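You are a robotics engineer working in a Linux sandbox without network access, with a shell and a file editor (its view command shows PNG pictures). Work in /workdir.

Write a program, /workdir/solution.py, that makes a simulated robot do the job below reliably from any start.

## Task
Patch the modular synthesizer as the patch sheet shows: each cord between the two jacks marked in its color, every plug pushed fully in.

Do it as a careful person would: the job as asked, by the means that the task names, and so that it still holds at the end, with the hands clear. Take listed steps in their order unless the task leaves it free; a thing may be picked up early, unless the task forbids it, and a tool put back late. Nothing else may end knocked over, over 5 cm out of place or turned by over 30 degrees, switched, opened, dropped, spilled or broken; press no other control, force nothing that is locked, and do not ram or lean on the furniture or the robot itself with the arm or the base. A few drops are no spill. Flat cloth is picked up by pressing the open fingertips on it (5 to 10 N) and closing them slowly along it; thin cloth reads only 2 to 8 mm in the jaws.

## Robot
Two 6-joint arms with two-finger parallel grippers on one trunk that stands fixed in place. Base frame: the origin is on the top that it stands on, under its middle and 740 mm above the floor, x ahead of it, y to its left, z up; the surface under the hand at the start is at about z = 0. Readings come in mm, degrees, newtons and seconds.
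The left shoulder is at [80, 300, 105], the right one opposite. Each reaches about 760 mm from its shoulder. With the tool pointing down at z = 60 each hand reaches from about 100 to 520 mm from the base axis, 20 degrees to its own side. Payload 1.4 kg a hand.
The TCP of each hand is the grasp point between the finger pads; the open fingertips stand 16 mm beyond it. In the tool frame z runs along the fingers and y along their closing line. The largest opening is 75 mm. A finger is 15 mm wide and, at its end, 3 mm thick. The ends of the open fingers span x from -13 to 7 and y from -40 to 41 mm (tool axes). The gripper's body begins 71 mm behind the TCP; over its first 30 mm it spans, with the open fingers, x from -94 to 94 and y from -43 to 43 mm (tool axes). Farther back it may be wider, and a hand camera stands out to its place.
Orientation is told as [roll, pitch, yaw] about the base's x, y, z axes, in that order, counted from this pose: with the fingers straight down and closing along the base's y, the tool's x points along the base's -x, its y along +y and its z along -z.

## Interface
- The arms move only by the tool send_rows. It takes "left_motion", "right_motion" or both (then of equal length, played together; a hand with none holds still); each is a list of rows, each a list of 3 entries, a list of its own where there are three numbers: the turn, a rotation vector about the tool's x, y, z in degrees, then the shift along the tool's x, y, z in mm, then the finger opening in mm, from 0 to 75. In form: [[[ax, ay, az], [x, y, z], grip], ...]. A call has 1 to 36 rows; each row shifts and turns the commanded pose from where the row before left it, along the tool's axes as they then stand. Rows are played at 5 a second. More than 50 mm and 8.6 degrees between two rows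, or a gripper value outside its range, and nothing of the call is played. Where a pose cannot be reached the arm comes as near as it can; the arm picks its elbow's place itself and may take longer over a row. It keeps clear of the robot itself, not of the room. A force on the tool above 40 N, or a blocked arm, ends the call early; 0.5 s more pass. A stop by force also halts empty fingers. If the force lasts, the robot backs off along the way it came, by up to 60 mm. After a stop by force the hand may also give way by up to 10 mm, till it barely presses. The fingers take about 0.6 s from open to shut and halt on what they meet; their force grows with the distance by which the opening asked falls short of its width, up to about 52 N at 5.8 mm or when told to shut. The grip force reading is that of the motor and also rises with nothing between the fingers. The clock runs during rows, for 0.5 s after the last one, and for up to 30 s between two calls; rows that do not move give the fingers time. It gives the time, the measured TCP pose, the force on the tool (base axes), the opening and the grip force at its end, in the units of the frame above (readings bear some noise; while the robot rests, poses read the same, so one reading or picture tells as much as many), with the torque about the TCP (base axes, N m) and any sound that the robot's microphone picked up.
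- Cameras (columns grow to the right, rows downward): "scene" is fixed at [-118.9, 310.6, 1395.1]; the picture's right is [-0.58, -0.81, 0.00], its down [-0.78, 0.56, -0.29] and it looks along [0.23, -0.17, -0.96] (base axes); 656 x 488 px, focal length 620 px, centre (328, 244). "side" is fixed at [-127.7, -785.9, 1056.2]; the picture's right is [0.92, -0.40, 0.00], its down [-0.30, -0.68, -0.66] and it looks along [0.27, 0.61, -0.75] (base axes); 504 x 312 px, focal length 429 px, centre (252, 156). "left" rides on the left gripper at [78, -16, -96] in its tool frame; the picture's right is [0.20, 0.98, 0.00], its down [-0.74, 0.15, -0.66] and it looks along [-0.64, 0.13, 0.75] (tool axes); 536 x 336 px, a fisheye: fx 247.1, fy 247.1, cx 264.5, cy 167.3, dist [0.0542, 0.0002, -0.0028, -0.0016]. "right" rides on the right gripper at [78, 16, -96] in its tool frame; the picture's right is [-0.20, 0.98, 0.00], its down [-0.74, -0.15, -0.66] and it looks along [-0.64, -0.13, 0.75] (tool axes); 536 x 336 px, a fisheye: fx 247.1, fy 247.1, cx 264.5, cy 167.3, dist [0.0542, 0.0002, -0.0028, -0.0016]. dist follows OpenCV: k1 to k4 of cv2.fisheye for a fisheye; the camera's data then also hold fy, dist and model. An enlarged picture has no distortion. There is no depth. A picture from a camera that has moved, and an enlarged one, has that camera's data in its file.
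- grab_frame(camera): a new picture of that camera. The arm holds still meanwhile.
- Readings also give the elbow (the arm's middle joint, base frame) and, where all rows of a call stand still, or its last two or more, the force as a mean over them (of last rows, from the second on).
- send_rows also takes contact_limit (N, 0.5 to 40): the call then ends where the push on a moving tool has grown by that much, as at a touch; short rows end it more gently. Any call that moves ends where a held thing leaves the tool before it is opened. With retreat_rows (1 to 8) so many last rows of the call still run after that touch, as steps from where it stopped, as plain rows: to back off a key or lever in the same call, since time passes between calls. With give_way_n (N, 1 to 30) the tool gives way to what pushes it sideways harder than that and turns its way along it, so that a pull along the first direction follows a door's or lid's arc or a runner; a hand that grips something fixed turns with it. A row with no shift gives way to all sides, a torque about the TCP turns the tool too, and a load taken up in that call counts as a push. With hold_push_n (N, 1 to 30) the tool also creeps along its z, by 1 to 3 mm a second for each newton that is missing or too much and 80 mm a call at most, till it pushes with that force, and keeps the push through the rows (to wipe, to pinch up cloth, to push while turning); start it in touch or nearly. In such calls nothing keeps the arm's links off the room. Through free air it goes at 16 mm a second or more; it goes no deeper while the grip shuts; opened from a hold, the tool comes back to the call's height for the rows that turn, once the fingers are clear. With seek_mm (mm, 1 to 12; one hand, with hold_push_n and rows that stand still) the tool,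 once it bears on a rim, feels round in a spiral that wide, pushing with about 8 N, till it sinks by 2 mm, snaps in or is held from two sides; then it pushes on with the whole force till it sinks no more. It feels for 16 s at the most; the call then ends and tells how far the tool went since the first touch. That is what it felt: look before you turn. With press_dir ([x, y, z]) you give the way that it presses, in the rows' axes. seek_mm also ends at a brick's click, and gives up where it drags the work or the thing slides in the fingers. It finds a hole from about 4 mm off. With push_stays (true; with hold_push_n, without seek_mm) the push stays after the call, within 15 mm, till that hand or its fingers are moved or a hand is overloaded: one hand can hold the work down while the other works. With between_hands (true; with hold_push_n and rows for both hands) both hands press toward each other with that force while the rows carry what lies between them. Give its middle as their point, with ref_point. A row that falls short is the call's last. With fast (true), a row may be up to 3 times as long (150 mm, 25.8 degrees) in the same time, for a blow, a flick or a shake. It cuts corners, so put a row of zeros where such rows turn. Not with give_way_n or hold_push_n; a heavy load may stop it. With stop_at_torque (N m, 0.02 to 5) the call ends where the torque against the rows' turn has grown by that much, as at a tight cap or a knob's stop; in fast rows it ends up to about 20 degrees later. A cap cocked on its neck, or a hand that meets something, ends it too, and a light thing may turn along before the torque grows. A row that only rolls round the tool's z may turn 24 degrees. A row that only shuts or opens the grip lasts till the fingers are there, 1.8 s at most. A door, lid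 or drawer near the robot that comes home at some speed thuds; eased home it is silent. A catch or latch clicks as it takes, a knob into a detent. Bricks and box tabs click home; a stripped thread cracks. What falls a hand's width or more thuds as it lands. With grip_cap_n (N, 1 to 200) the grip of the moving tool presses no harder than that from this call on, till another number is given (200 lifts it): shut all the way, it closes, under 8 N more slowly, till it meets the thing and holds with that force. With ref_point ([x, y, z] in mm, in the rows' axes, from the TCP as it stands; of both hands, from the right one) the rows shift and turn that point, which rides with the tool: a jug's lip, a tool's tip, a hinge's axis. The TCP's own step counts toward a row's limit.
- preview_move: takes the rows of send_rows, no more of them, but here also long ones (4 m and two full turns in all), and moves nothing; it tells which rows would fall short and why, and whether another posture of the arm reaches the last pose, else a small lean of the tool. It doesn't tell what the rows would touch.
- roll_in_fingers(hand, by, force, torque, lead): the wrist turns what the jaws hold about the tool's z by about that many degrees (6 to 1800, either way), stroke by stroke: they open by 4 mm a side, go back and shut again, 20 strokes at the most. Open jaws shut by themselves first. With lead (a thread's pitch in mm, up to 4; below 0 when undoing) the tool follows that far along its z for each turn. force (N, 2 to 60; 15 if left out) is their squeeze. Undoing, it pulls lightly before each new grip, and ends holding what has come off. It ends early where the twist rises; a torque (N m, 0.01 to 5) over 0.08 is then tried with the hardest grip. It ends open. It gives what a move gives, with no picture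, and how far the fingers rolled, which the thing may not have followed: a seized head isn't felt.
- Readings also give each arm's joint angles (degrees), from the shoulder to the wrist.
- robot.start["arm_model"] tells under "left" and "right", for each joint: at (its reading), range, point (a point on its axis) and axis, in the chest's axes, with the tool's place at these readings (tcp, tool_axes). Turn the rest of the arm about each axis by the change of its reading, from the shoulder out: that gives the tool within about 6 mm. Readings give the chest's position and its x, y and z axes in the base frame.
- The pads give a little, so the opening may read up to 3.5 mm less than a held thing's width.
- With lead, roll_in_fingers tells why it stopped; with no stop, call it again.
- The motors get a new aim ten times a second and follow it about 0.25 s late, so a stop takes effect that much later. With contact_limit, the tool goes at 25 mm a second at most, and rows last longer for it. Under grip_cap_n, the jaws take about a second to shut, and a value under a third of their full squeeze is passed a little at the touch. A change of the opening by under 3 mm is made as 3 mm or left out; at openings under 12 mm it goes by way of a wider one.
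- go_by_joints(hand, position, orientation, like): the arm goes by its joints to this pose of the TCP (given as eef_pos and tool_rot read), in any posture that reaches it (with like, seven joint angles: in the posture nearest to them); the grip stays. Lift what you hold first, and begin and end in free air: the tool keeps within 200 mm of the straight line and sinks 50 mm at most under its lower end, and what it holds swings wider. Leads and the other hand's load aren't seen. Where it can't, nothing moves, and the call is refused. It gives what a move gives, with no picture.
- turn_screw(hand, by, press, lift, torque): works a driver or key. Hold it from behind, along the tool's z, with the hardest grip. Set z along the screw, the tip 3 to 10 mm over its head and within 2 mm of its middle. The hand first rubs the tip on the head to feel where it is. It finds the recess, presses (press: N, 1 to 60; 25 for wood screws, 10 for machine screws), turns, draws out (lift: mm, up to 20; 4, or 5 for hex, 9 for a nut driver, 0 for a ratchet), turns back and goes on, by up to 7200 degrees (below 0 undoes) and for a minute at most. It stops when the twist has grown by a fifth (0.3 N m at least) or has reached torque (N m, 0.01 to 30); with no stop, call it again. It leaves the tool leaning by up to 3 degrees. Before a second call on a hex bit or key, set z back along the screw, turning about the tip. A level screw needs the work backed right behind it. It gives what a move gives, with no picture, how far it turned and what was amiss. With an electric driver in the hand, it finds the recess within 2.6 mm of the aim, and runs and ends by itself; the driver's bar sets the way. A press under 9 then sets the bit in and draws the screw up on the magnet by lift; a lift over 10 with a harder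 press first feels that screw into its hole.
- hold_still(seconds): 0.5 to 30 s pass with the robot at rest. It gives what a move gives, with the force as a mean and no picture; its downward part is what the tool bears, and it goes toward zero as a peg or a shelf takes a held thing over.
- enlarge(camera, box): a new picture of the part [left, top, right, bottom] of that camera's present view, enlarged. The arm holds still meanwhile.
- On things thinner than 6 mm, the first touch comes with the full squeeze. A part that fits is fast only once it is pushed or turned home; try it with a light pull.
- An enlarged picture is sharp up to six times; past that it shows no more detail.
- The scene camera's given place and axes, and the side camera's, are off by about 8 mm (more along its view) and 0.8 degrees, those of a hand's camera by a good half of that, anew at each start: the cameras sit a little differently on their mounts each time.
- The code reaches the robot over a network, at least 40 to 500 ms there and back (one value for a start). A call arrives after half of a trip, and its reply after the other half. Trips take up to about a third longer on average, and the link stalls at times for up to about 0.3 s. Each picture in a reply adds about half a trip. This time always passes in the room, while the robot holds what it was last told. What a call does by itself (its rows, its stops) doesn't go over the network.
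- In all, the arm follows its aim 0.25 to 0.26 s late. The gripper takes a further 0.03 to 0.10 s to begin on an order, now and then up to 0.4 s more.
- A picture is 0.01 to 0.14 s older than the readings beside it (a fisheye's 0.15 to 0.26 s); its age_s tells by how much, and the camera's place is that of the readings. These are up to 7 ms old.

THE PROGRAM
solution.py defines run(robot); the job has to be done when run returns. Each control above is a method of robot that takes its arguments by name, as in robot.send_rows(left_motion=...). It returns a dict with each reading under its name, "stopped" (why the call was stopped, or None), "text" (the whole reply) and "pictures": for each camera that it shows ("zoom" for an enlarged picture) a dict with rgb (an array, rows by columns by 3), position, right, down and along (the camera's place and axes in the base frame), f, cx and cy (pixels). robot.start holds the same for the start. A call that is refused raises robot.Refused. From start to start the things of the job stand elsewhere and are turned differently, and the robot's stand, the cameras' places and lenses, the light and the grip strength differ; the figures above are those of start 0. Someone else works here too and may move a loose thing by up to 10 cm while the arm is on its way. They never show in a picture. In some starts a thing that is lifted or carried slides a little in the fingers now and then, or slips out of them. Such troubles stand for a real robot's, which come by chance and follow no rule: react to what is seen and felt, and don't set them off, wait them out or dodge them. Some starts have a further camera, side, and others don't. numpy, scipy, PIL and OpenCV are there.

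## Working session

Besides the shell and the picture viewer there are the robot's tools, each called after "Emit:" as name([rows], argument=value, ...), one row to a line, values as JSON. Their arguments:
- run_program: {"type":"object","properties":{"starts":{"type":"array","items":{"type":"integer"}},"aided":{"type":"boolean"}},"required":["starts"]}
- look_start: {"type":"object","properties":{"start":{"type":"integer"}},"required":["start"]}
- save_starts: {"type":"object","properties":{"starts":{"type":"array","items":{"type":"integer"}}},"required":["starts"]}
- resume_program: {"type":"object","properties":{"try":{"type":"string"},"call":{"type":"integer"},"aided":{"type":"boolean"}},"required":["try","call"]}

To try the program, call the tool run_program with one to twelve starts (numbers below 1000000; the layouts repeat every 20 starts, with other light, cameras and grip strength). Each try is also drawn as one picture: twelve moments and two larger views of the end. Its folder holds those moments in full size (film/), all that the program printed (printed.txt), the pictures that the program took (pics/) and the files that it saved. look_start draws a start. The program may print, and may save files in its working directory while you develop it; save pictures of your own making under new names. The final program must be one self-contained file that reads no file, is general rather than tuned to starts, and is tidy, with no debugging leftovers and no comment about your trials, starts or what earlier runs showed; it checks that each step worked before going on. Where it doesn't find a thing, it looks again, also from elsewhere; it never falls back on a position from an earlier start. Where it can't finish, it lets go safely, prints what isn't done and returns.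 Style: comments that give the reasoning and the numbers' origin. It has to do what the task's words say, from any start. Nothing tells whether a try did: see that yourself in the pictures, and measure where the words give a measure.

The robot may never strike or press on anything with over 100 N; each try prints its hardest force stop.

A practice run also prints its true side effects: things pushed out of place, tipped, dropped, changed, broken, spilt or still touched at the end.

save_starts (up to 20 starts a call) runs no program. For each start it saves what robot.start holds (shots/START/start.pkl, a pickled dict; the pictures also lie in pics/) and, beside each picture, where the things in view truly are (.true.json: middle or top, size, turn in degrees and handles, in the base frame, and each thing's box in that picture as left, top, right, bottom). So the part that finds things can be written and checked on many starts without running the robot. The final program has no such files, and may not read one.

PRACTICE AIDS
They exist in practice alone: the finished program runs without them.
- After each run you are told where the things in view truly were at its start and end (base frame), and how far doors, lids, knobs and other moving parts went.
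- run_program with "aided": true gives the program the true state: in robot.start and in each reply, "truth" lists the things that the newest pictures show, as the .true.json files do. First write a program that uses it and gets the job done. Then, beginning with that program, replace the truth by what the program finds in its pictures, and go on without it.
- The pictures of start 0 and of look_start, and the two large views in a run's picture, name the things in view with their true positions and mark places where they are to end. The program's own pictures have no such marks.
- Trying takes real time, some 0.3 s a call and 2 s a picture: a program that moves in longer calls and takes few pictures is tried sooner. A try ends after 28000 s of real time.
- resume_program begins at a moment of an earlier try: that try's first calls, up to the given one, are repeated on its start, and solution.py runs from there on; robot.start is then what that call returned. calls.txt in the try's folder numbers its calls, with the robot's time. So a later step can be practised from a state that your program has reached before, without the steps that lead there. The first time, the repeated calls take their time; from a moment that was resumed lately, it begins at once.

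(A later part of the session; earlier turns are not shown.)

View /workdir/v/a.png

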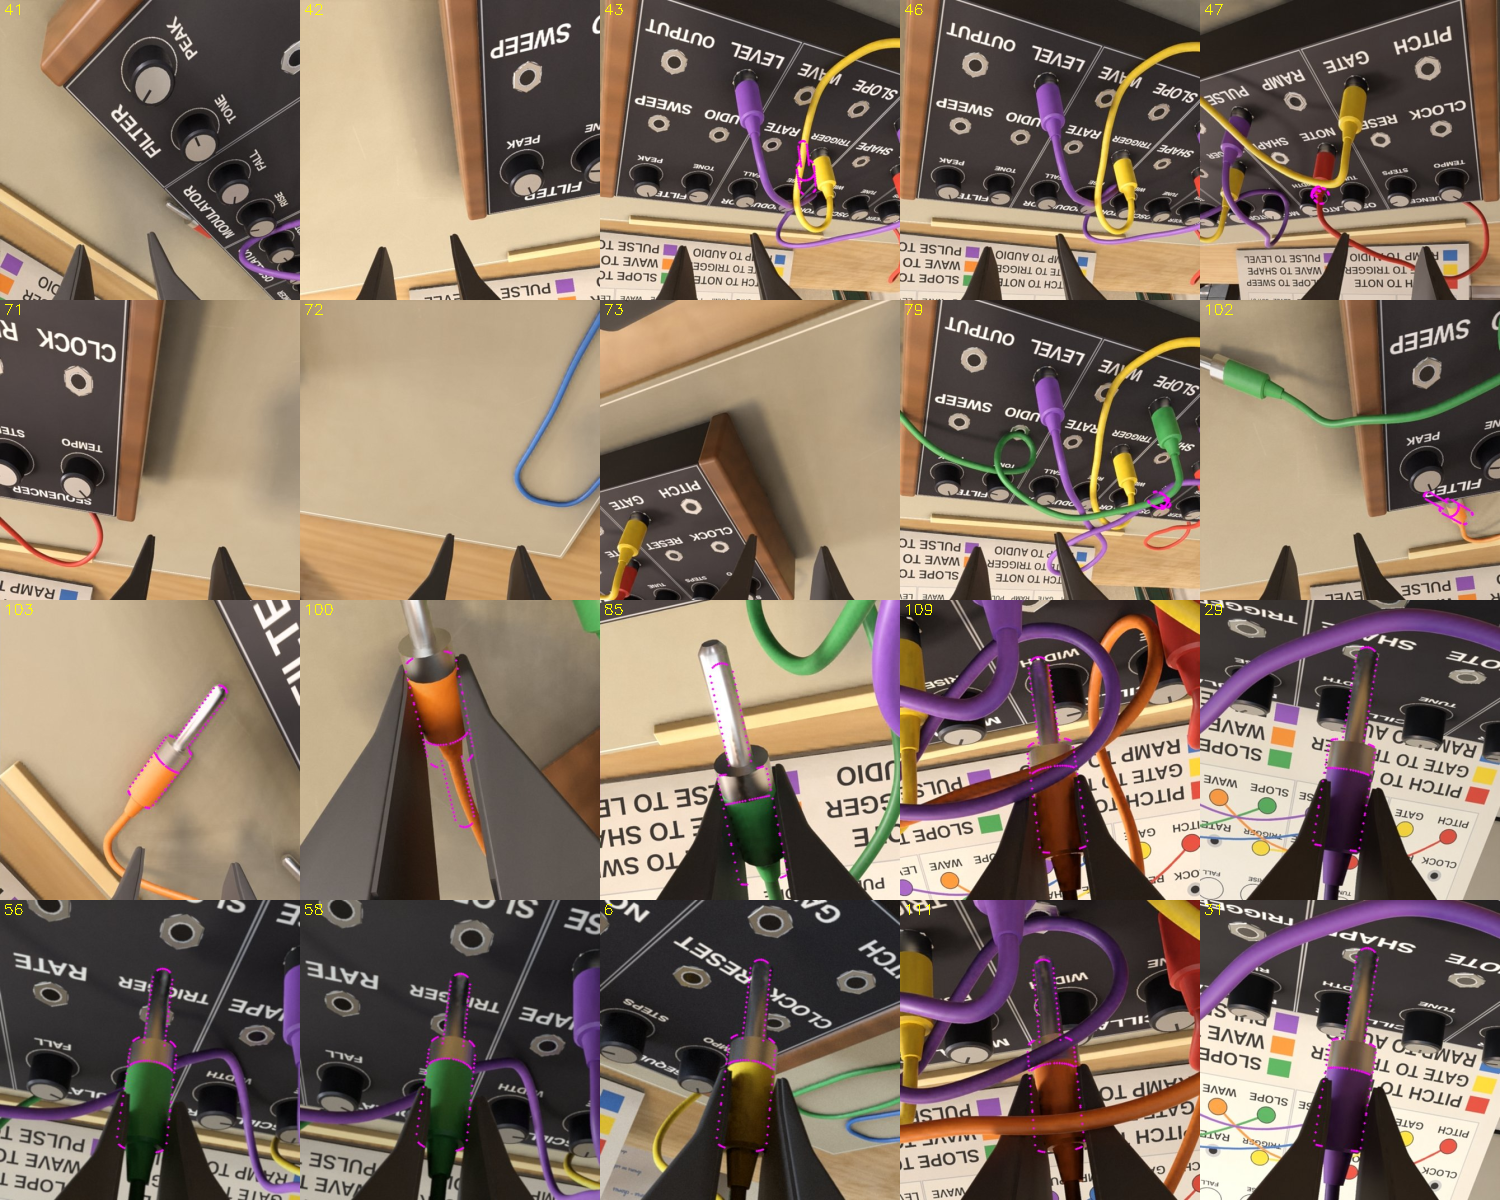

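```bash
cd /workdir && ls && wc -l m/*.py dbg.py && cat build.sh && cat m/a_geom.py m/b_panel.py
```

```text
build.sh
d1.py
dbg.py
e1.py
e2.py
e3.py
e4.py
e5.py
e6.py
ed.py
lg.sh
lib.py
m
mont.py
pics
runs
shots
solution.py
src
start0
sv.py
t.py
t0.py
t1.py
t2.py
t3.py
t4.py
t5.py
t6.py
t7.py
t8.py
t9.py
v
  164 m/a_geom.py
  172 m/b_panel.py
  180 m/c_plug.py
   48 m/d_sheet.py
  265 m/e_arm.py
  252 m/f_plan.py
  457 m/g_job.py
   59 dbg.py
 1597 total
#!/bin/sh
cd /workdir
if [ "$1" = final ]; then cat m/*.py > solution.py; else cat m/*.py dbg.py > solution.py; fi
python3 -c "compile(open('solution.py').read(),'s','exec')"
"""Patch a modular synthesizer as its patch sheet shows.

The fixed camera finds the synthesizer, the sheet and the plugs. The arms' readings are off by
centimetres, so each hand first learns its own errors from pictures of the front panel. A plug is
picked off the mat with a light pinch, swung upright between the pads against the synthesizer's
back wall, measured in the hand camera, set into its jack and pushed until it snaps home.
A plug that is too far from its jack, or lies the wrong way round, is first laid down nearer.

Lengths are in mm, angles in degrees, forces in N. "The world" is the base frame as the fixed
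camera sees it.
"""
import copy
import itertools
import re
from dataclasses import dataclass

import cv2
import numpy as np
from scipy.optimize import least_squares
from scipy.spatial.transform import Rotation

UP = np.array([0.0, 0.0, 1.0])
TOOL_DOWN = np.diag([-1.0, 1.0, -1.0])  # the tool's axes at orientation [0, 0, 0]


class Trouble(Exception):
    """A step did not work; the caller looks again and tries anew."""


class Unreachable(Trouble):
    """A pose lies outside the joints' range."""


# ---------------------------------------------------------------------------------- geometry

def norm(v):
    return np.linalg.norm(v, axis=-1)


def unit(v):
    v = np.asarray(v, float)
    return v / (norm(v)[..., None] + 1e-12)


def turn(vector):
    """Rotation matrix of a rotation vector."""
    return cv2.Rodrigues(np.radians(np.asarray(vector, float)))[0]


def turn_vector(matrix):
    return Rotation.from_matrix(matrix).as_rotvec(degrees=True)


def heading(azimuth, rise=0.0):
    """Unit vectors from their azimuth and their angle above the horizontal."""
    a, r = np.broadcast_arrays(np.radians(azimuth), np.radians(rise))
    return np.stack([np.cos(a) * np.cos(r), np.sin(a) * np.cos(r), np.sin(r)], -1)


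def azimuth_of(v):
    return np.degrees(np.arctan2(v[1], v[0]))


def wrapped(angle):
    return (angle + 180) % 360 - 180


def to_segment(points, a, b):
    """Distance of points from the segment a-b."""
    t = np.clip((points - a) @ (b - a) / ((b - a) @ (b - a) + 1e-9), 0, 1)
    return norm(points - a - t[..., None] * (b - a))


def to_box(points, low, high):
    """Distance of points from a box, negative inside."""
    d = np.maximum(np.subtract(low, points), points - high)
    return norm(np.maximum(d, 0)) + np.minimum(d.max(-1), 0)


def grid(x0, x1, y0, y1, z, per_mm):
    """Points of a level rectangle, laid out like a picture from above: x up, y to the left."""
    x, y = np.meshgrid(x1 - np.arange((x1 - x0) * per_mm) / per_mm,
                       y1 - np.arange((y1 - y0) * per_mm) / per_mm, indexing='ij')
    return np.stack([x, y, np.full_like(x, z)], -1)


def fine_peak(score, row, column):
    """(column, row) of a peak to a fraction of a pixel, by a parabola through its neighbours."""
    def shift(left, middle, right):
        return 0.5 * (left - right) / min(left - 2 * middle + right, -1e-9)
    return np.array([column + shift(*score[row, column - 1:column + 2]),
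                     row + shift(*score[row - 1:row + 2, column])])


class View:
    """A picture with the camera that took it; the columns of R are right, down and along."""

    def __init__(self, picture):
        self.rgb = picture['rgb']
        self.p = np.array(picture['position'], float)
        axes = np.stack([picture['right'], picture['down'], picture['along']], 1)
        self.R = Rotation.from_matrix(axes).as_matrix()
        self.f = picture['f']
        self.centre = np.array([picture['cx'], picture['cy']])
        self.fisheye = np.array(picture['dist']) if picture.get('model') == 'fisheye' else None
        self.size = np.array(self.rgb.shape[1::-1])
        self.maps = {}  # what has been worked out from the picture

    def placed(self, p, R):
        view = copy.copy(self)
        view.p, view.R = p, R
        return view

    def moved(self, change):
        """The same picture with the camera shifted by change[:3] and turned by change[3:]."""
        return self.placed(self.p + change[:3], turn(change[3:6]) @ self.R)

    def _bent(self, angle):
        return angle * np.polyval(np.r_[self.fisheye[::-1], 1], angle * angle)

    def pixel(self, points):
        d = (np.asarray(points, float) - self.p) @ self.R
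        if self.fisheye is None:
            return self.centre + self.f * d[..., :2] / np.maximum(d[..., 2:], 1e-3)
        r = norm(d[..., :2]) + 1e-9
        angle = np.minimum(np.arctan2(r, d[..., 2]), 1.6)
        return self.centre + self.f * d[..., :2] * (self._bent(angle) / r)[..., None]

    def ray(self, pixels):
        m = (np.asarray(pixels, float) - self.centre) / self.f
        if self.fisheye is None:
            return np.concatenate([m, np.ones_like(m[..., :1])], -1) @ self.R.T
        r, table = norm(m)[..., None] + 1e-9, np.linspace(0, 1.6, 400)
        angle = np.interp(r, self._bent(table), table)
        return np.concatenate([m * np.sin(angle) / r, np.cos(angle)], -1) @ self.R.T

    def at_height(self, pixels, z):
        d = self.ray(pixels)
        return self.p + d * ((z - self.p[2]) / np.minimum(d[..., 2], -1e-3))[..., None]

    def sees(self, points, margin=0):
        uv = self.pixel(points)
        return ((uv > margin) & (uv < self.size - 1 - margin)).all(-1)

    def sample(self, image, points):
        """What an image of this view holds where the points (rows by columns by 3) appear."""
        uv = self.pixel(points).astype(np.float32)
        return cv2.remap(image, uv[..., 0], uv[..., 1], cv2.INTER_LINEAR)

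    def box_round(self, point, radius, square):
        """A box for enlarge that shows so many mm to each side of the point, if it can."""
        half = np.full(2, self.f * radius / norm(point - self.p))
        if not square:
            half[0] *= self.size[0] / self.size[1]
        half = half * min(1, (self.size / 2 / half).min())
        middle = np.clip(self.pixel(point), half, self.size - half)
        return [int(v) for v in np.r_[middle - half, middle + half]]

    @property
    def whiteness(self):
        """The weakest colour channel: print and metal are bright in it, coloured cords dark."""
        return self.rgb.min(2).astype(np.float32)


# ------------------------------------------------------------------------------ the synthesizer
# Measured in pictures. The panel's frame has its origin on the panel in the middle of the front
# row of jacks, x toward the back and y to the left.

MAT_TOP, PANEL_TOP = 9.0, 61.0
JACKS = np.array([[46.0 * row, 154.0 - 44 * column, 0.5] for row in (0, 1) for column in range(8)])
KNOBS = np.array([[102.0, 154.0 - 44 * column, 0] for column in range(8)])
KNOB_RADIUS, KNOB_HEIGHT = 11.0, 17.0
FRONT_WALL, BACK_WALL, HALF_WIDTH = -31.0, 139.0, 191.0  # the width with the wooden cheeks
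MAT_FRONT, MAT_BACK, MAT_HALF_WIDTH = -75.0, 260.0, 455.0


def jack_name(jack):
    return f"{('front', 'back')[jack // 8]} jack {jack % 8 + 1}"


def rough_panel(view):
    """Origin and yaw of the dark panel amid its light mat, to a centimetre or two."""
    per_mm, best = 0.25, (-np.inf, None, None)
    shape = grid(FRONT_WALL - 36, BACK_WALL + 28, -220, 220, 0, per_mm)
    inside = to_box(shape, [FRONT_WALL - 6, -184, -1], [BACK_WALL, 184, 1]) < 0
    weights = (~inside / (~inside).sum() - inside / inside.sum()).astype(np.float32)
    ground = np.log(cv2.medianBlur(view.rgb.max(2), 11) + 10.0).astype(np.float32)  # without print
    for yaw in range(-40, 41, 4):
        points = grid(40, 720, -700, 700, PANEL_TOP, per_mm) @ turn(yaw * UP).T
        image = np.where(view.sees(points), view.sample(ground, points), np.median(ground))
        _, top, _, (column, row) = cv2.minMaxLoc(cv2.matchTemplate(image, weights, cv2.TM_CCORR))
        if top > best[0]:
            best = top, points[row, column] - turn(yaw * UP) @ shape[0, 0], yaw
    return best[1:]


def nut_map(view, points, per_mm):
    """How much each of these points looks like the middle of a jack's bright nut."""
    n = int(9 * per_mm)
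    r = np.hypot(*np.mgrid[-n:n + 1, -n:n + 1]) / per_mm
    ring = cv2.GaussianBlur(((r > 3.5) & (r < 6.6)).astype(np.float32), (0, 0), 0.8)
    image = cv2.copyMakeBorder(view.sample(view.whiteness, points), n, n, n, n,
                               cv2.BORDER_REPLICATE)
    return cv2.matchTemplate(image, ring, cv2.TM_CCOEFF_NORMED) * view.sees(points, 15)


class Panel:
    """Where the panel is, how it looks, and from that where any camera is that sees it."""

    PER_MM = 3.0
    # Patches with print in them: both halves of each jack's label, and each knob's label.
    MARKS = np.array([[x, y + side, 0] for x in (-15.5, 30.5) for y in JACKS[:8, 1]
                      for side in (-8, 8)] + [[83, y, 0] for y in JACKS[:8, 1]])

    def __init__(self, views, origin, yaw):
        """From enlarged views of the fixed camera and a rough pose."""
        self.o, self.R = origin, turn(yaw * UP)
        nuts = self._nuts(views)

        def misfit(x):
            jacks = JACKS @ turn(x[8] * UP).T + [x[6], x[7], 0]
            errors = [views[k].moved(x).pixel(self.world(jacks[j])) - uv for k, j, uv in nuts]
            # The camera's own errors are about 8 mm and 0.8 degrees, mostly along its view.
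            return np.r_[np.ravel(errors) / 0.3, x[:6] / [5, 5, 10, 0.5, 0.5, 0.5]]

        fit = least_squares(misfit, np.zeros(9), loss='soft_l1')
        if len({j for _, j, _ in nuts}) < 13 or np.median(np.abs(fit.fun)) > 3:
            raise Trouble('the jacks were not found')
        self.o, self.R = self.world([fit.x[6], fit.x[7], 0]), self.R @ turn(fit.x[8] * UP)
        self.camera_error = fit.x[:6]
        points = self.world(grid(-40, 145, -185, 185, 0, self.PER_MM))
        views = [view.moved(self.camera_error) for view in views]
        weights = [cv2.distanceTransform(view.sees(points, 2).astype(np.uint8), cv2.DIST_L2, 3)
                   .clip(1e-6, 60) for view in views]
        self.texture = np.average([view.sample(view.whiteness, points) for view in views],
                                  0, weights).astype(np.float32)

    def _nuts(self, views):
        """(view, jack, pixel) for each nut seen, numbered by the grid that fits most of them."""
        points = grid(-70, 120, -230, 230, JACKS[0, 2], 2)
        seen = []
        for k, view in enumerate(views):
            score = nut_map(view, self.world(points), 2)
            peaks = (score == cv2.dilate(score, np.ones((31, 31)))) & (score > 0.5)
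            for row, column in np.argwhere(peaks[1:-1, 1:-1]) + 1:
                seen.append((k, points[0, 0] - np.r_[fine_peak(score, row, column)[::-1], 0] / 2))
        if len(seen) < 13:
            raise Trouble('the jacks were not found')
        places = np.array([place for _, place in seen])
        grids = (place + (JACKS - jack) @ turn(yaw * UP).T for place in places for jack in JACKS
                 if norm(place - jack) < 65 for yaw in np.arange(-6, 7, 1.5))
        best = min(grids, key=lambda g: norm(places[:, None] - g).min(0).clip(0, 6).sum())
        return [(k, norm(best - place).argmin(), views[k].pixel(self.world(place)))
                for k, place in seen if norm(best - place).min() < 6]

    def world(self, points):
        return np.asarray(points, float) @ self.R.T + self.o

    def local(self, points):
        return (np.asarray(points, float) - self.o) @ self.R

    def beside(self, points):
        """How far points lie outside the case's outline as seen from above."""
        return to_box(self.local(points)[..., :2], [FRONT_WALL, -HALF_WIDTH],
                      [BACK_WALL, HALF_WIDTH])

    def distance(self, points):
        """Of points from the case and its knobs."""
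        on = self.local(points)
        case = to_box(on, [FRONT_WALL, -HALF_WIDTH, -PANEL_TOP], [BACK_WALL, HALF_WIDTH, 1])
        knobs = np.maximum(norm(on[..., None, :2] - KNOBS[:, :2]).min(-1) - KNOB_RADIUS,
                           on[..., 2] - KNOB_HEIGHT)
        return np.minimum(case, knobs)

    def _drawn(self, view):
        """The panel as this camera should see it."""
        width, height = view.size
        pixels = np.stack(np.meshgrid(np.arange(2 * width), np.arange(2 * height)), -1) / 2 - 0.25
        on = self.local(view.at_height(pixels, self.o[2])).astype(np.float32)
        image = cv2.remap(self.texture, (185 - on[..., 1]) * self.PER_MM,
                          (145 - on[..., 0]) * self.PER_MM, cv2.INTER_LINEAR)
        image = cv2.resize(image, (int(width), int(height)), interpolation=cv2.INTER_AREA)
        return cv2.GaussianBlur(image, (0, 0), 0.6)

    def _matches(self, view, reach):
        """Marks and the pixels at which they are seen, sought within reach pixels."""
        drawn, image = self._drawn(view), view.whiteness
        if reach > 8:
            drawn, image = (cv2.GaussianBlur(i, (0, 0), 1.0) for i in (drawn, image))
        half = (8, 16) if reach > 20 else (6, 11)
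        corners = np.array([[a * half[0], b * half[1], 0] for a in (-1, 1) for b in (-1, 1)])
        points, pixels = [], []
        for mark in self.MARKS:
            uv = view.pixel(self.world(mark + corners))
            if not view.sees(self.world(mark + corners), 1).all() or \
                    cv2.contourArea(cv2.convexHull(uv.astype(np.float32))) < 90:
                continue
            (u0, v0), (u1, v1) = uv.min(0).astype(int), uv.max(0).astype(int) + 2
            left, top = max(u0 - reach, 0), max(v0 - reach, 0)
            score = cv2.matchTemplate(image[top:v1 + reach, left:u1 + reach],
                                      drawn[v0:v1, u0:u1], cv2.TM_CCOEFF_NORMED)
            _, best, _, (column, row) = cv2.minMaxLoc(score)
            if best > 0.6 and 0 < row < len(score) - 1 and 0 < column < len(score[0]) - 1:
                points.append(self.world(mark))
                pixels.append(view.pixel(points[-1]) + fine_peak(score, row, column)
                              + [left - u0, top - v0])
        return np.array(points), np.array(pixels)

    def locate(self, view, coarse):
        """The view with its camera where it truly was, or None."""
        change, rng = np.zeros(6), np.random.default_rng(0)
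        for reach in (70, 14, 4, 3)[0 if coarse else 1:]:
            points, pixels = self._matches(view.moved(change), reach)
            if len(points) < 6:
                return None

            def errors(x):
                return view.moved(x).pixel(points) - pixels

            if reach > 8:
                # A wide search also finds wrong labels: keep the largest set that agrees.
                now = errors(change)
                slope = np.stack([errors(change + d) - now for d in np.eye(6)], -1)
                agreeing = []
                for _ in range(200):
                    k = rng.choice(len(points), 3, replace=False)
                    A = np.vstack([slope[k].reshape(6, 6), np.diag([.1, .1, .1, .4, .4, .4])])
                    step = np.linalg.lstsq(A, np.r_[now[k].ravel(), np.zeros(6)], rcond=None)[0]
                    agreeing.append(norm(now - slope @ step) < 2 + reach / 20)
                keep = max(agreeing, key=np.sum)
                points, pixels = points[keep], pixels[keep]
            change = least_squares(lambda x: np.r_[errors(x).ravel(), x[:3] / 30, x[3:] / 8],
                                   change, loss='soft_l1', f_scale=0.4).x
        return view.moved(change) if (norm(errors(change)) < 0.6).sum() >= 8 else None
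```

```bash
cd /workdir && cat m/c_plug.py m/d_sheet.py
```

```text
# ------------------------------------------------------------------------------------ the plugs
# A quarter-inch plug, measured from its tip: the shaft, a metal collar, the coloured barrel and
# a tapered strain relief. Collar and barrel are equally thick.

COLLAR, BARREL, MIDDLE, RELIEF, PLUG_END = 30.0, 38.5, 50.0, 61.0, 72.0
SHAFT_RADIUS, BARREL_RADIUS = 3.175, 7.0
# Each colour's range of hue, and the saturation that the beige mat itself shows in that range.
COLOURS = {'red': (-15, 11, 0.1), 'orange': (19, 35, 0.3), 'yellow': (42, 66, 0.25),
           'green': (90, 155, 0.1), 'blue': (200, 240, 0.1), 'purple': (255, 310, 0.1)}


def colourfulness(rgb, colour):
    """How strongly each pixel shows this colour, from 0 to about 0.7."""
    low, high, floor = COLOURS[colour]
    hue, saturation, value = cv2.split(cv2.cvtColor(rgb.astype(np.float32), cv2.COLOR_RGB2HSV))
    beyond = np.abs(wrapped(hue - (low + high) / 2)) - (high - low) / 2
    saturation = saturation * value / (value + 12)  # the hue of a nearly black pixel is noise
    return np.clip(1 - beyond / 6, 0, 1) * np.maximum(saturation - floor, 0)


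def tint_of(view, colour):
    if colour not in view.maps:
        view.maps[colour] = colourfulness(view.rgb, colour)
    return view.maps[colour]


@dataclass
class Plug:
    colour: str
    middle: np.ndarray  # of the barrel
    way: np.ndarray  # unit vector toward the tip
    score: float = 0.0

    def at(self, from_tip):
        return self.middle + np.multiply.outer(MIDDLE - np.asarray(from_tip, float), self.way)

    def seen_from(self, p, R):
        return Plug(self.colour, (self.middle - p) @ R, self.way @ R, self.score)

    def carried_by(self, p, R):
        return Plug(self.colour, p + R @ self.middle, R @ self.way, self.score)


def outline():
    """The plug's edges in pieces of five points, and whether each piece bounds the colour.

    A point is: distance from the tip, offset to the side, offset toward the camera, the same for
    an end face (whose far rim is the outline if it is turned to the camera), offset along the
    picture of the axis; then the outward direction, as to the side and along the axis.
    """
    pieces, t = [], np.linspace(0, 1, 5)

    def add(coloured, *columns):
        pieces.append((np.stack(np.broadcast_arrays(*columns), -1), coloured))

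    for side in (-1, 1):
        for start in (3, 12, 21):
            add(False, start + 7 * t, side * SHAFT_RADIUS, 0, 0, 0, side, 0)
        add(False, COLLAR + 1 + 6 * t, side * BARREL_RADIUS, 0, 0, 0, side, 0)
        for start in (BARREL + 1, MIDDLE):
            add(True, start + 10 * t, side * BARREL_RADIUS, 0, 0, 0, side, 0)
        angle = side * np.radians(40 * t)
        add(False, SHAFT_RADIUS, SHAFT_RADIUS * np.sin(angle), 0, 0, SHAFT_RADIUS * np.cos(angle),
            np.sin(angle), np.cos(angle))
        for start in (5, 35):
            angle = side * np.radians(start + 25 * t)
            add(True, BARREL, BARREL_RADIUS * np.sin(angle), BARREL_RADIUS * np.cos(angle),
                0, 0, 0, 1)
        angle = side * np.radians(42 + 22 * t)
        across, depth = BARREL_RADIUS * np.sin(angle), BARREL_RADIUS * np.cos(angle)
        add(False, COLLAR, across, 0, depth, 0, 0, 1)
        add(True, RELIEF, across, 0, -depth, 0, 0, -1)
    return np.concatenate([p for p, _ in pieces]), np.array([c for _, c in pieces])


OUTLINE, COLOURED = outline()


def outline_points(view, middles, ways):
    """The outline's points and outward directions for many poses of a plug."""
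    sight = unit(middles - view.p)
    facing = np.sum(sight * ways, -1, keepdims=True)
    side = unit(np.cross(ways, sight))
    near, along = unit(facing * ways - sight), unit(ways - facing * sight)
    directions = np.stack([ways, side, near, near * np.sign(facing), along], 1)
    offsets = np.c_[MIDDLE - OUTLINE[:, 0], OUTLINE[:, 1:5]]
    return middles[:, None] + offsets @ directions, OUTLINE[:, 5:] @ np.stack([side, along], 1)


def edge_strengths(view, colour, middles, ways, width):
    """For many poses, the contrast across each piece of the outline, width mm to either side."""
    blur = round(max(0.6, 0.6 * width * view.f / norm(middles[0] - view.p)), 1)
    if (colour, blur) not in view.maps:
        # The logarithm makes an edge in the gripper's shadow count as much as one in the light.
        layers = np.dstack([tint_of(view, colour), np.log(view.rgb + 20.0) / 3])
        view.maps[colour, blur] = cv2.GaussianBlur(layers.astype(np.float32), (0, 0), blur)
    points, outward = outline_points(view, middles, ways)
    inside, outside = points - width * outward, points + width * outward
    step = view.sample(view.maps[colour, blur], inside) - view.sample(view.maps[colour, blur],
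                                                                     outside)
    step = step * (view.sees(inside) & view.sees(outside))[..., None]
    step = step.reshape(len(middles), -1, 5, 4).mean(2)
    return np.where(COLOURED, step[..., 0], norm(step[..., 1:]))


def outline_score(strengths, metal):
    """Roots keep a single strong edge from outvoting many weak ones."""
    roots = np.sign(strengths) * np.sqrt(np.abs(strengths) + 0.01) - 0.1
    return np.average(roots, -1, np.where(COLOURED, 1, metal))


def fit_plug(views, guess, side, spread, widths, tries=600):
    """The pose near a guess whose outline fits the views best, by ever narrower random trials.

    spread is how far the guess may be off: in mm along the plug, toward side and across both,
    then in degrees toward side and across. widths go from coarse to fine.
    """
    side = unit(side - guess.way * (side @ guess.way))
    frame = np.array([guess.way, side, np.cross(guess.way, side)])
    rng, spread = np.random.default_rng(0), np.array(spread, float)
    mean, scatter = np.zeros(5), np.eye(5)
    for width in np.repeat(widths, 3):
        trials = rng.multivariate_normal(mean, scatter, tries)
        x = trials * spread
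        middles, ways = guess.middle + x[:, :3] @ frame, heading(x[:, 3], x[:, 4]) @ frame
        # At a coarse width the shaft's reflections would mislead, so the colour leads there.
        scores = np.mean([outline_score(edge_strengths(view, guess.colour, middles, ways, width),
                                        0.4 if width > 1 else 1.0) for view in views], 0)
        order = np.argsort(0.004 * (trials ** 2).sum(1) - scores)[:tries // 10]
        mean = trials[order[:tries // 30]].mean(0)
        scatter = 1.5 * np.cov(trials[order].T) + np.diag(np.minimum(
            0.25 * width * np.array([1, 1, 1, 2, 2]) / spread, 0.5) ** 2)
    best = order[:tries // 30]
    return Plug(guess.colour, middles[best].mean(0), unit(ways[best].mean(0)), scores[order[0]])


def is_seen(view, plug):
    """Whether a fitted plug is real: its outline fits, and its barrel is coloured all over."""
    side = unit(np.cross(plug.way, plug.middle - view.p))
    barrel = plug.at(np.linspace(BARREL + 5, RELIEF - 4, 7))[:, None] + \
        np.outer(np.linspace(-4.5, 4.5, 5), side)
    low, high = np.percentile(view.sample(tint_of(view, plug.colour), barrel), [25, 90])
    return plug.score > 0.17 and low > 0.45 * high > 0.03 and view.sees(plug.at([12, 62])).all()


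def lying_plugs(view, colour, panel):
    """Plugs of a colour that lie in a view of the mat, however they are turned."""
    per_mm = view.f / norm(view.at_height(view.size / 2, MAT_TOP) - view.p)
    # A barrel is a spot of colour that is wider than the cord and narrower than the table.
    disc = cv2.getStructuringElement(cv2.MORPH_ELLIPSE, (int(3.5 * per_mm) * 2 + 1,) * 2)
    spots = cv2.morphologyEx(tint_of(view, colour), cv2.MORPH_OPEN, disc)
    spots = cv2.GaussianBlur(spots, (0, 0), 4 * per_mm)
    spots -= cv2.GaussianBlur(spots, (0, 0), 12 * per_mm)
    peaks = np.argwhere((spots == cv2.dilate(spots, disc, iterations=3)) & (spots > 0.015))
    ways, found = heading(np.arange(0, 360, 10)), []
    for row, column in sorted(peaks, key=lambda peak: -spots[tuple(peak)])[:6]:
        on_top, on_mat = (view.at_height([column, row], z + BARREL_RADIUS)
                          for z in (PANEL_TOP, MAT_TOP))
        if panel.local(on_mat)[0] > MAT_BACK + 30:  # the sheet has coloured spots too
            continue
        # Near the case's edge a spot may be on top of it or down beside it.
        inside = -panel.beside(on_top)
        fits = []
        for middle in [on_top] * int(inside > -2) + [on_mat] * int(inside < 8):
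            best = ways[outline_score(edge_strengths(view, colour, middle + 2 * ways, ways, 2.5),
                                      0.7).argmax()]
            fits += [fit_plug([view], Plug(colour, middle + 2 * way, way), np.cross(UP, way),
                              [3, 2, 1, 10, 10], (2, 1), 150) for way in (best, -best)]
        found.append(max(fits, key=lambda plug: plug.score))
    return [plug for plug in found if is_seen(view, plug)]


def drawn_back(view, plug):
    """How far the barrel is seen behind this pose, along its axis; None if it isn't seen."""
    shifts = np.arange(-8, 26, 0.25)
    scores = outline_score(edge_strengths(view, plug.colour, plug.at(MIDDLE + shifts),
                                          np.tile(plug.way, (len(shifts), 1)), 0.8), 0.0)
    return shifts[scores.argmax()] if scores.max() > 0.15 else None


# ------------------------------------------------------------------------------------ the sheet
# It leans back by 30 degrees behind the mat and draws the sixteen jacks as the panel has them:
# a coloured disc where a plug belongs, else a small dark dot. Places as measured on it, from the
# middle of the front row's drawing, with their heights over the table.

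SHEET_DOTS = np.array([[25.0 * row, 168.0 - 48 * column, 103.0 + 43 * row]
                       for row in (0, 1) for column in range(8)])


def read_sheet(view, panel):
    """{colour: [jack, jack]} and where the sheet stands, or None if this view doesn't tell."""
    per_mm = view.f / norm(panel.world([370, 0, 60]) - view.p)
    image = view.rgb.astype(np.float32)
    paper = cv2.morphologyEx(image, cv2.MORPH_CLOSE, np.ones((int(24 * per_mm) | 1,) * 2))
    ink = (1 - (image / (paper + 1)).min(2)) * (paper.min(2) > 0.6 * paper.max(2))
    spots = cv2.GaussianBlur(ink, (0, 0), 2.5 * per_mm) - cv2.GaussianBlur(ink, (0, 0), 9 * per_mm)

    def search(xs, ys, yaws):
        shifts = np.array([[x, y, -PANEL_TOP] for x in xs for y in ys])
        best = -np.inf, None, None
        for yaw in yaws:
            dots = panel.world(shifts[:, None] + SHEET_DOTS @ turn(yaw * UP).T)
            # Every dot has to be there, so a strong one doesn't make up for a missing one.
            score = np.tanh(view.sample(spots, dots) / 0.2).mean(1)
            if score.max() > best[0]:
                best = score.max(), (*shifts[score.argmax(), :2], yaw), dots[score.argmax()]
        return best

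    _, (x, y, yaw), _ = search(np.arange(280, 500, 4), np.arange(-260, 260, 4), range(-30, 31, 2))
    near = np.arange(-4, 4.1, 1)
    score, _, dots = search(x + near, y + near, yaw + near / 3)
    if score < 0.6 or not view.sees(dots, 3).all():
        return None
    # Within 4 mm of a dot's middle a disc is all colour, while a line drawn across is not.
    on_sheet = np.array([unit(dots[0] - dots[1]), unit(dots[8] - dots[0])])
    patches = dots[:, None] + np.mgrid[-4:5, -4:5].reshape(2, -1).T @ on_sheet
    tints = np.array([np.median(view.sample(tint_of(view, colour), patches), 1)
                      for colour in COLOURS])
    patch = {}
    for jack in np.flatnonzero(tints.max(0) > 0.1):
        patch.setdefault(list(COLOURS)[tints[:, jack].argmax()], []).append(int(jack))
    unused = np.delete(view.sample(image.max(2) / (paper.max(2) + 1), patches).min(1),
                       sum(patch.values(), []))
    if not patch or any(len(jacks) != 2 for jacks in patch.values()) or (unused > 0.6).any():
        return None
    return patch, dots
```

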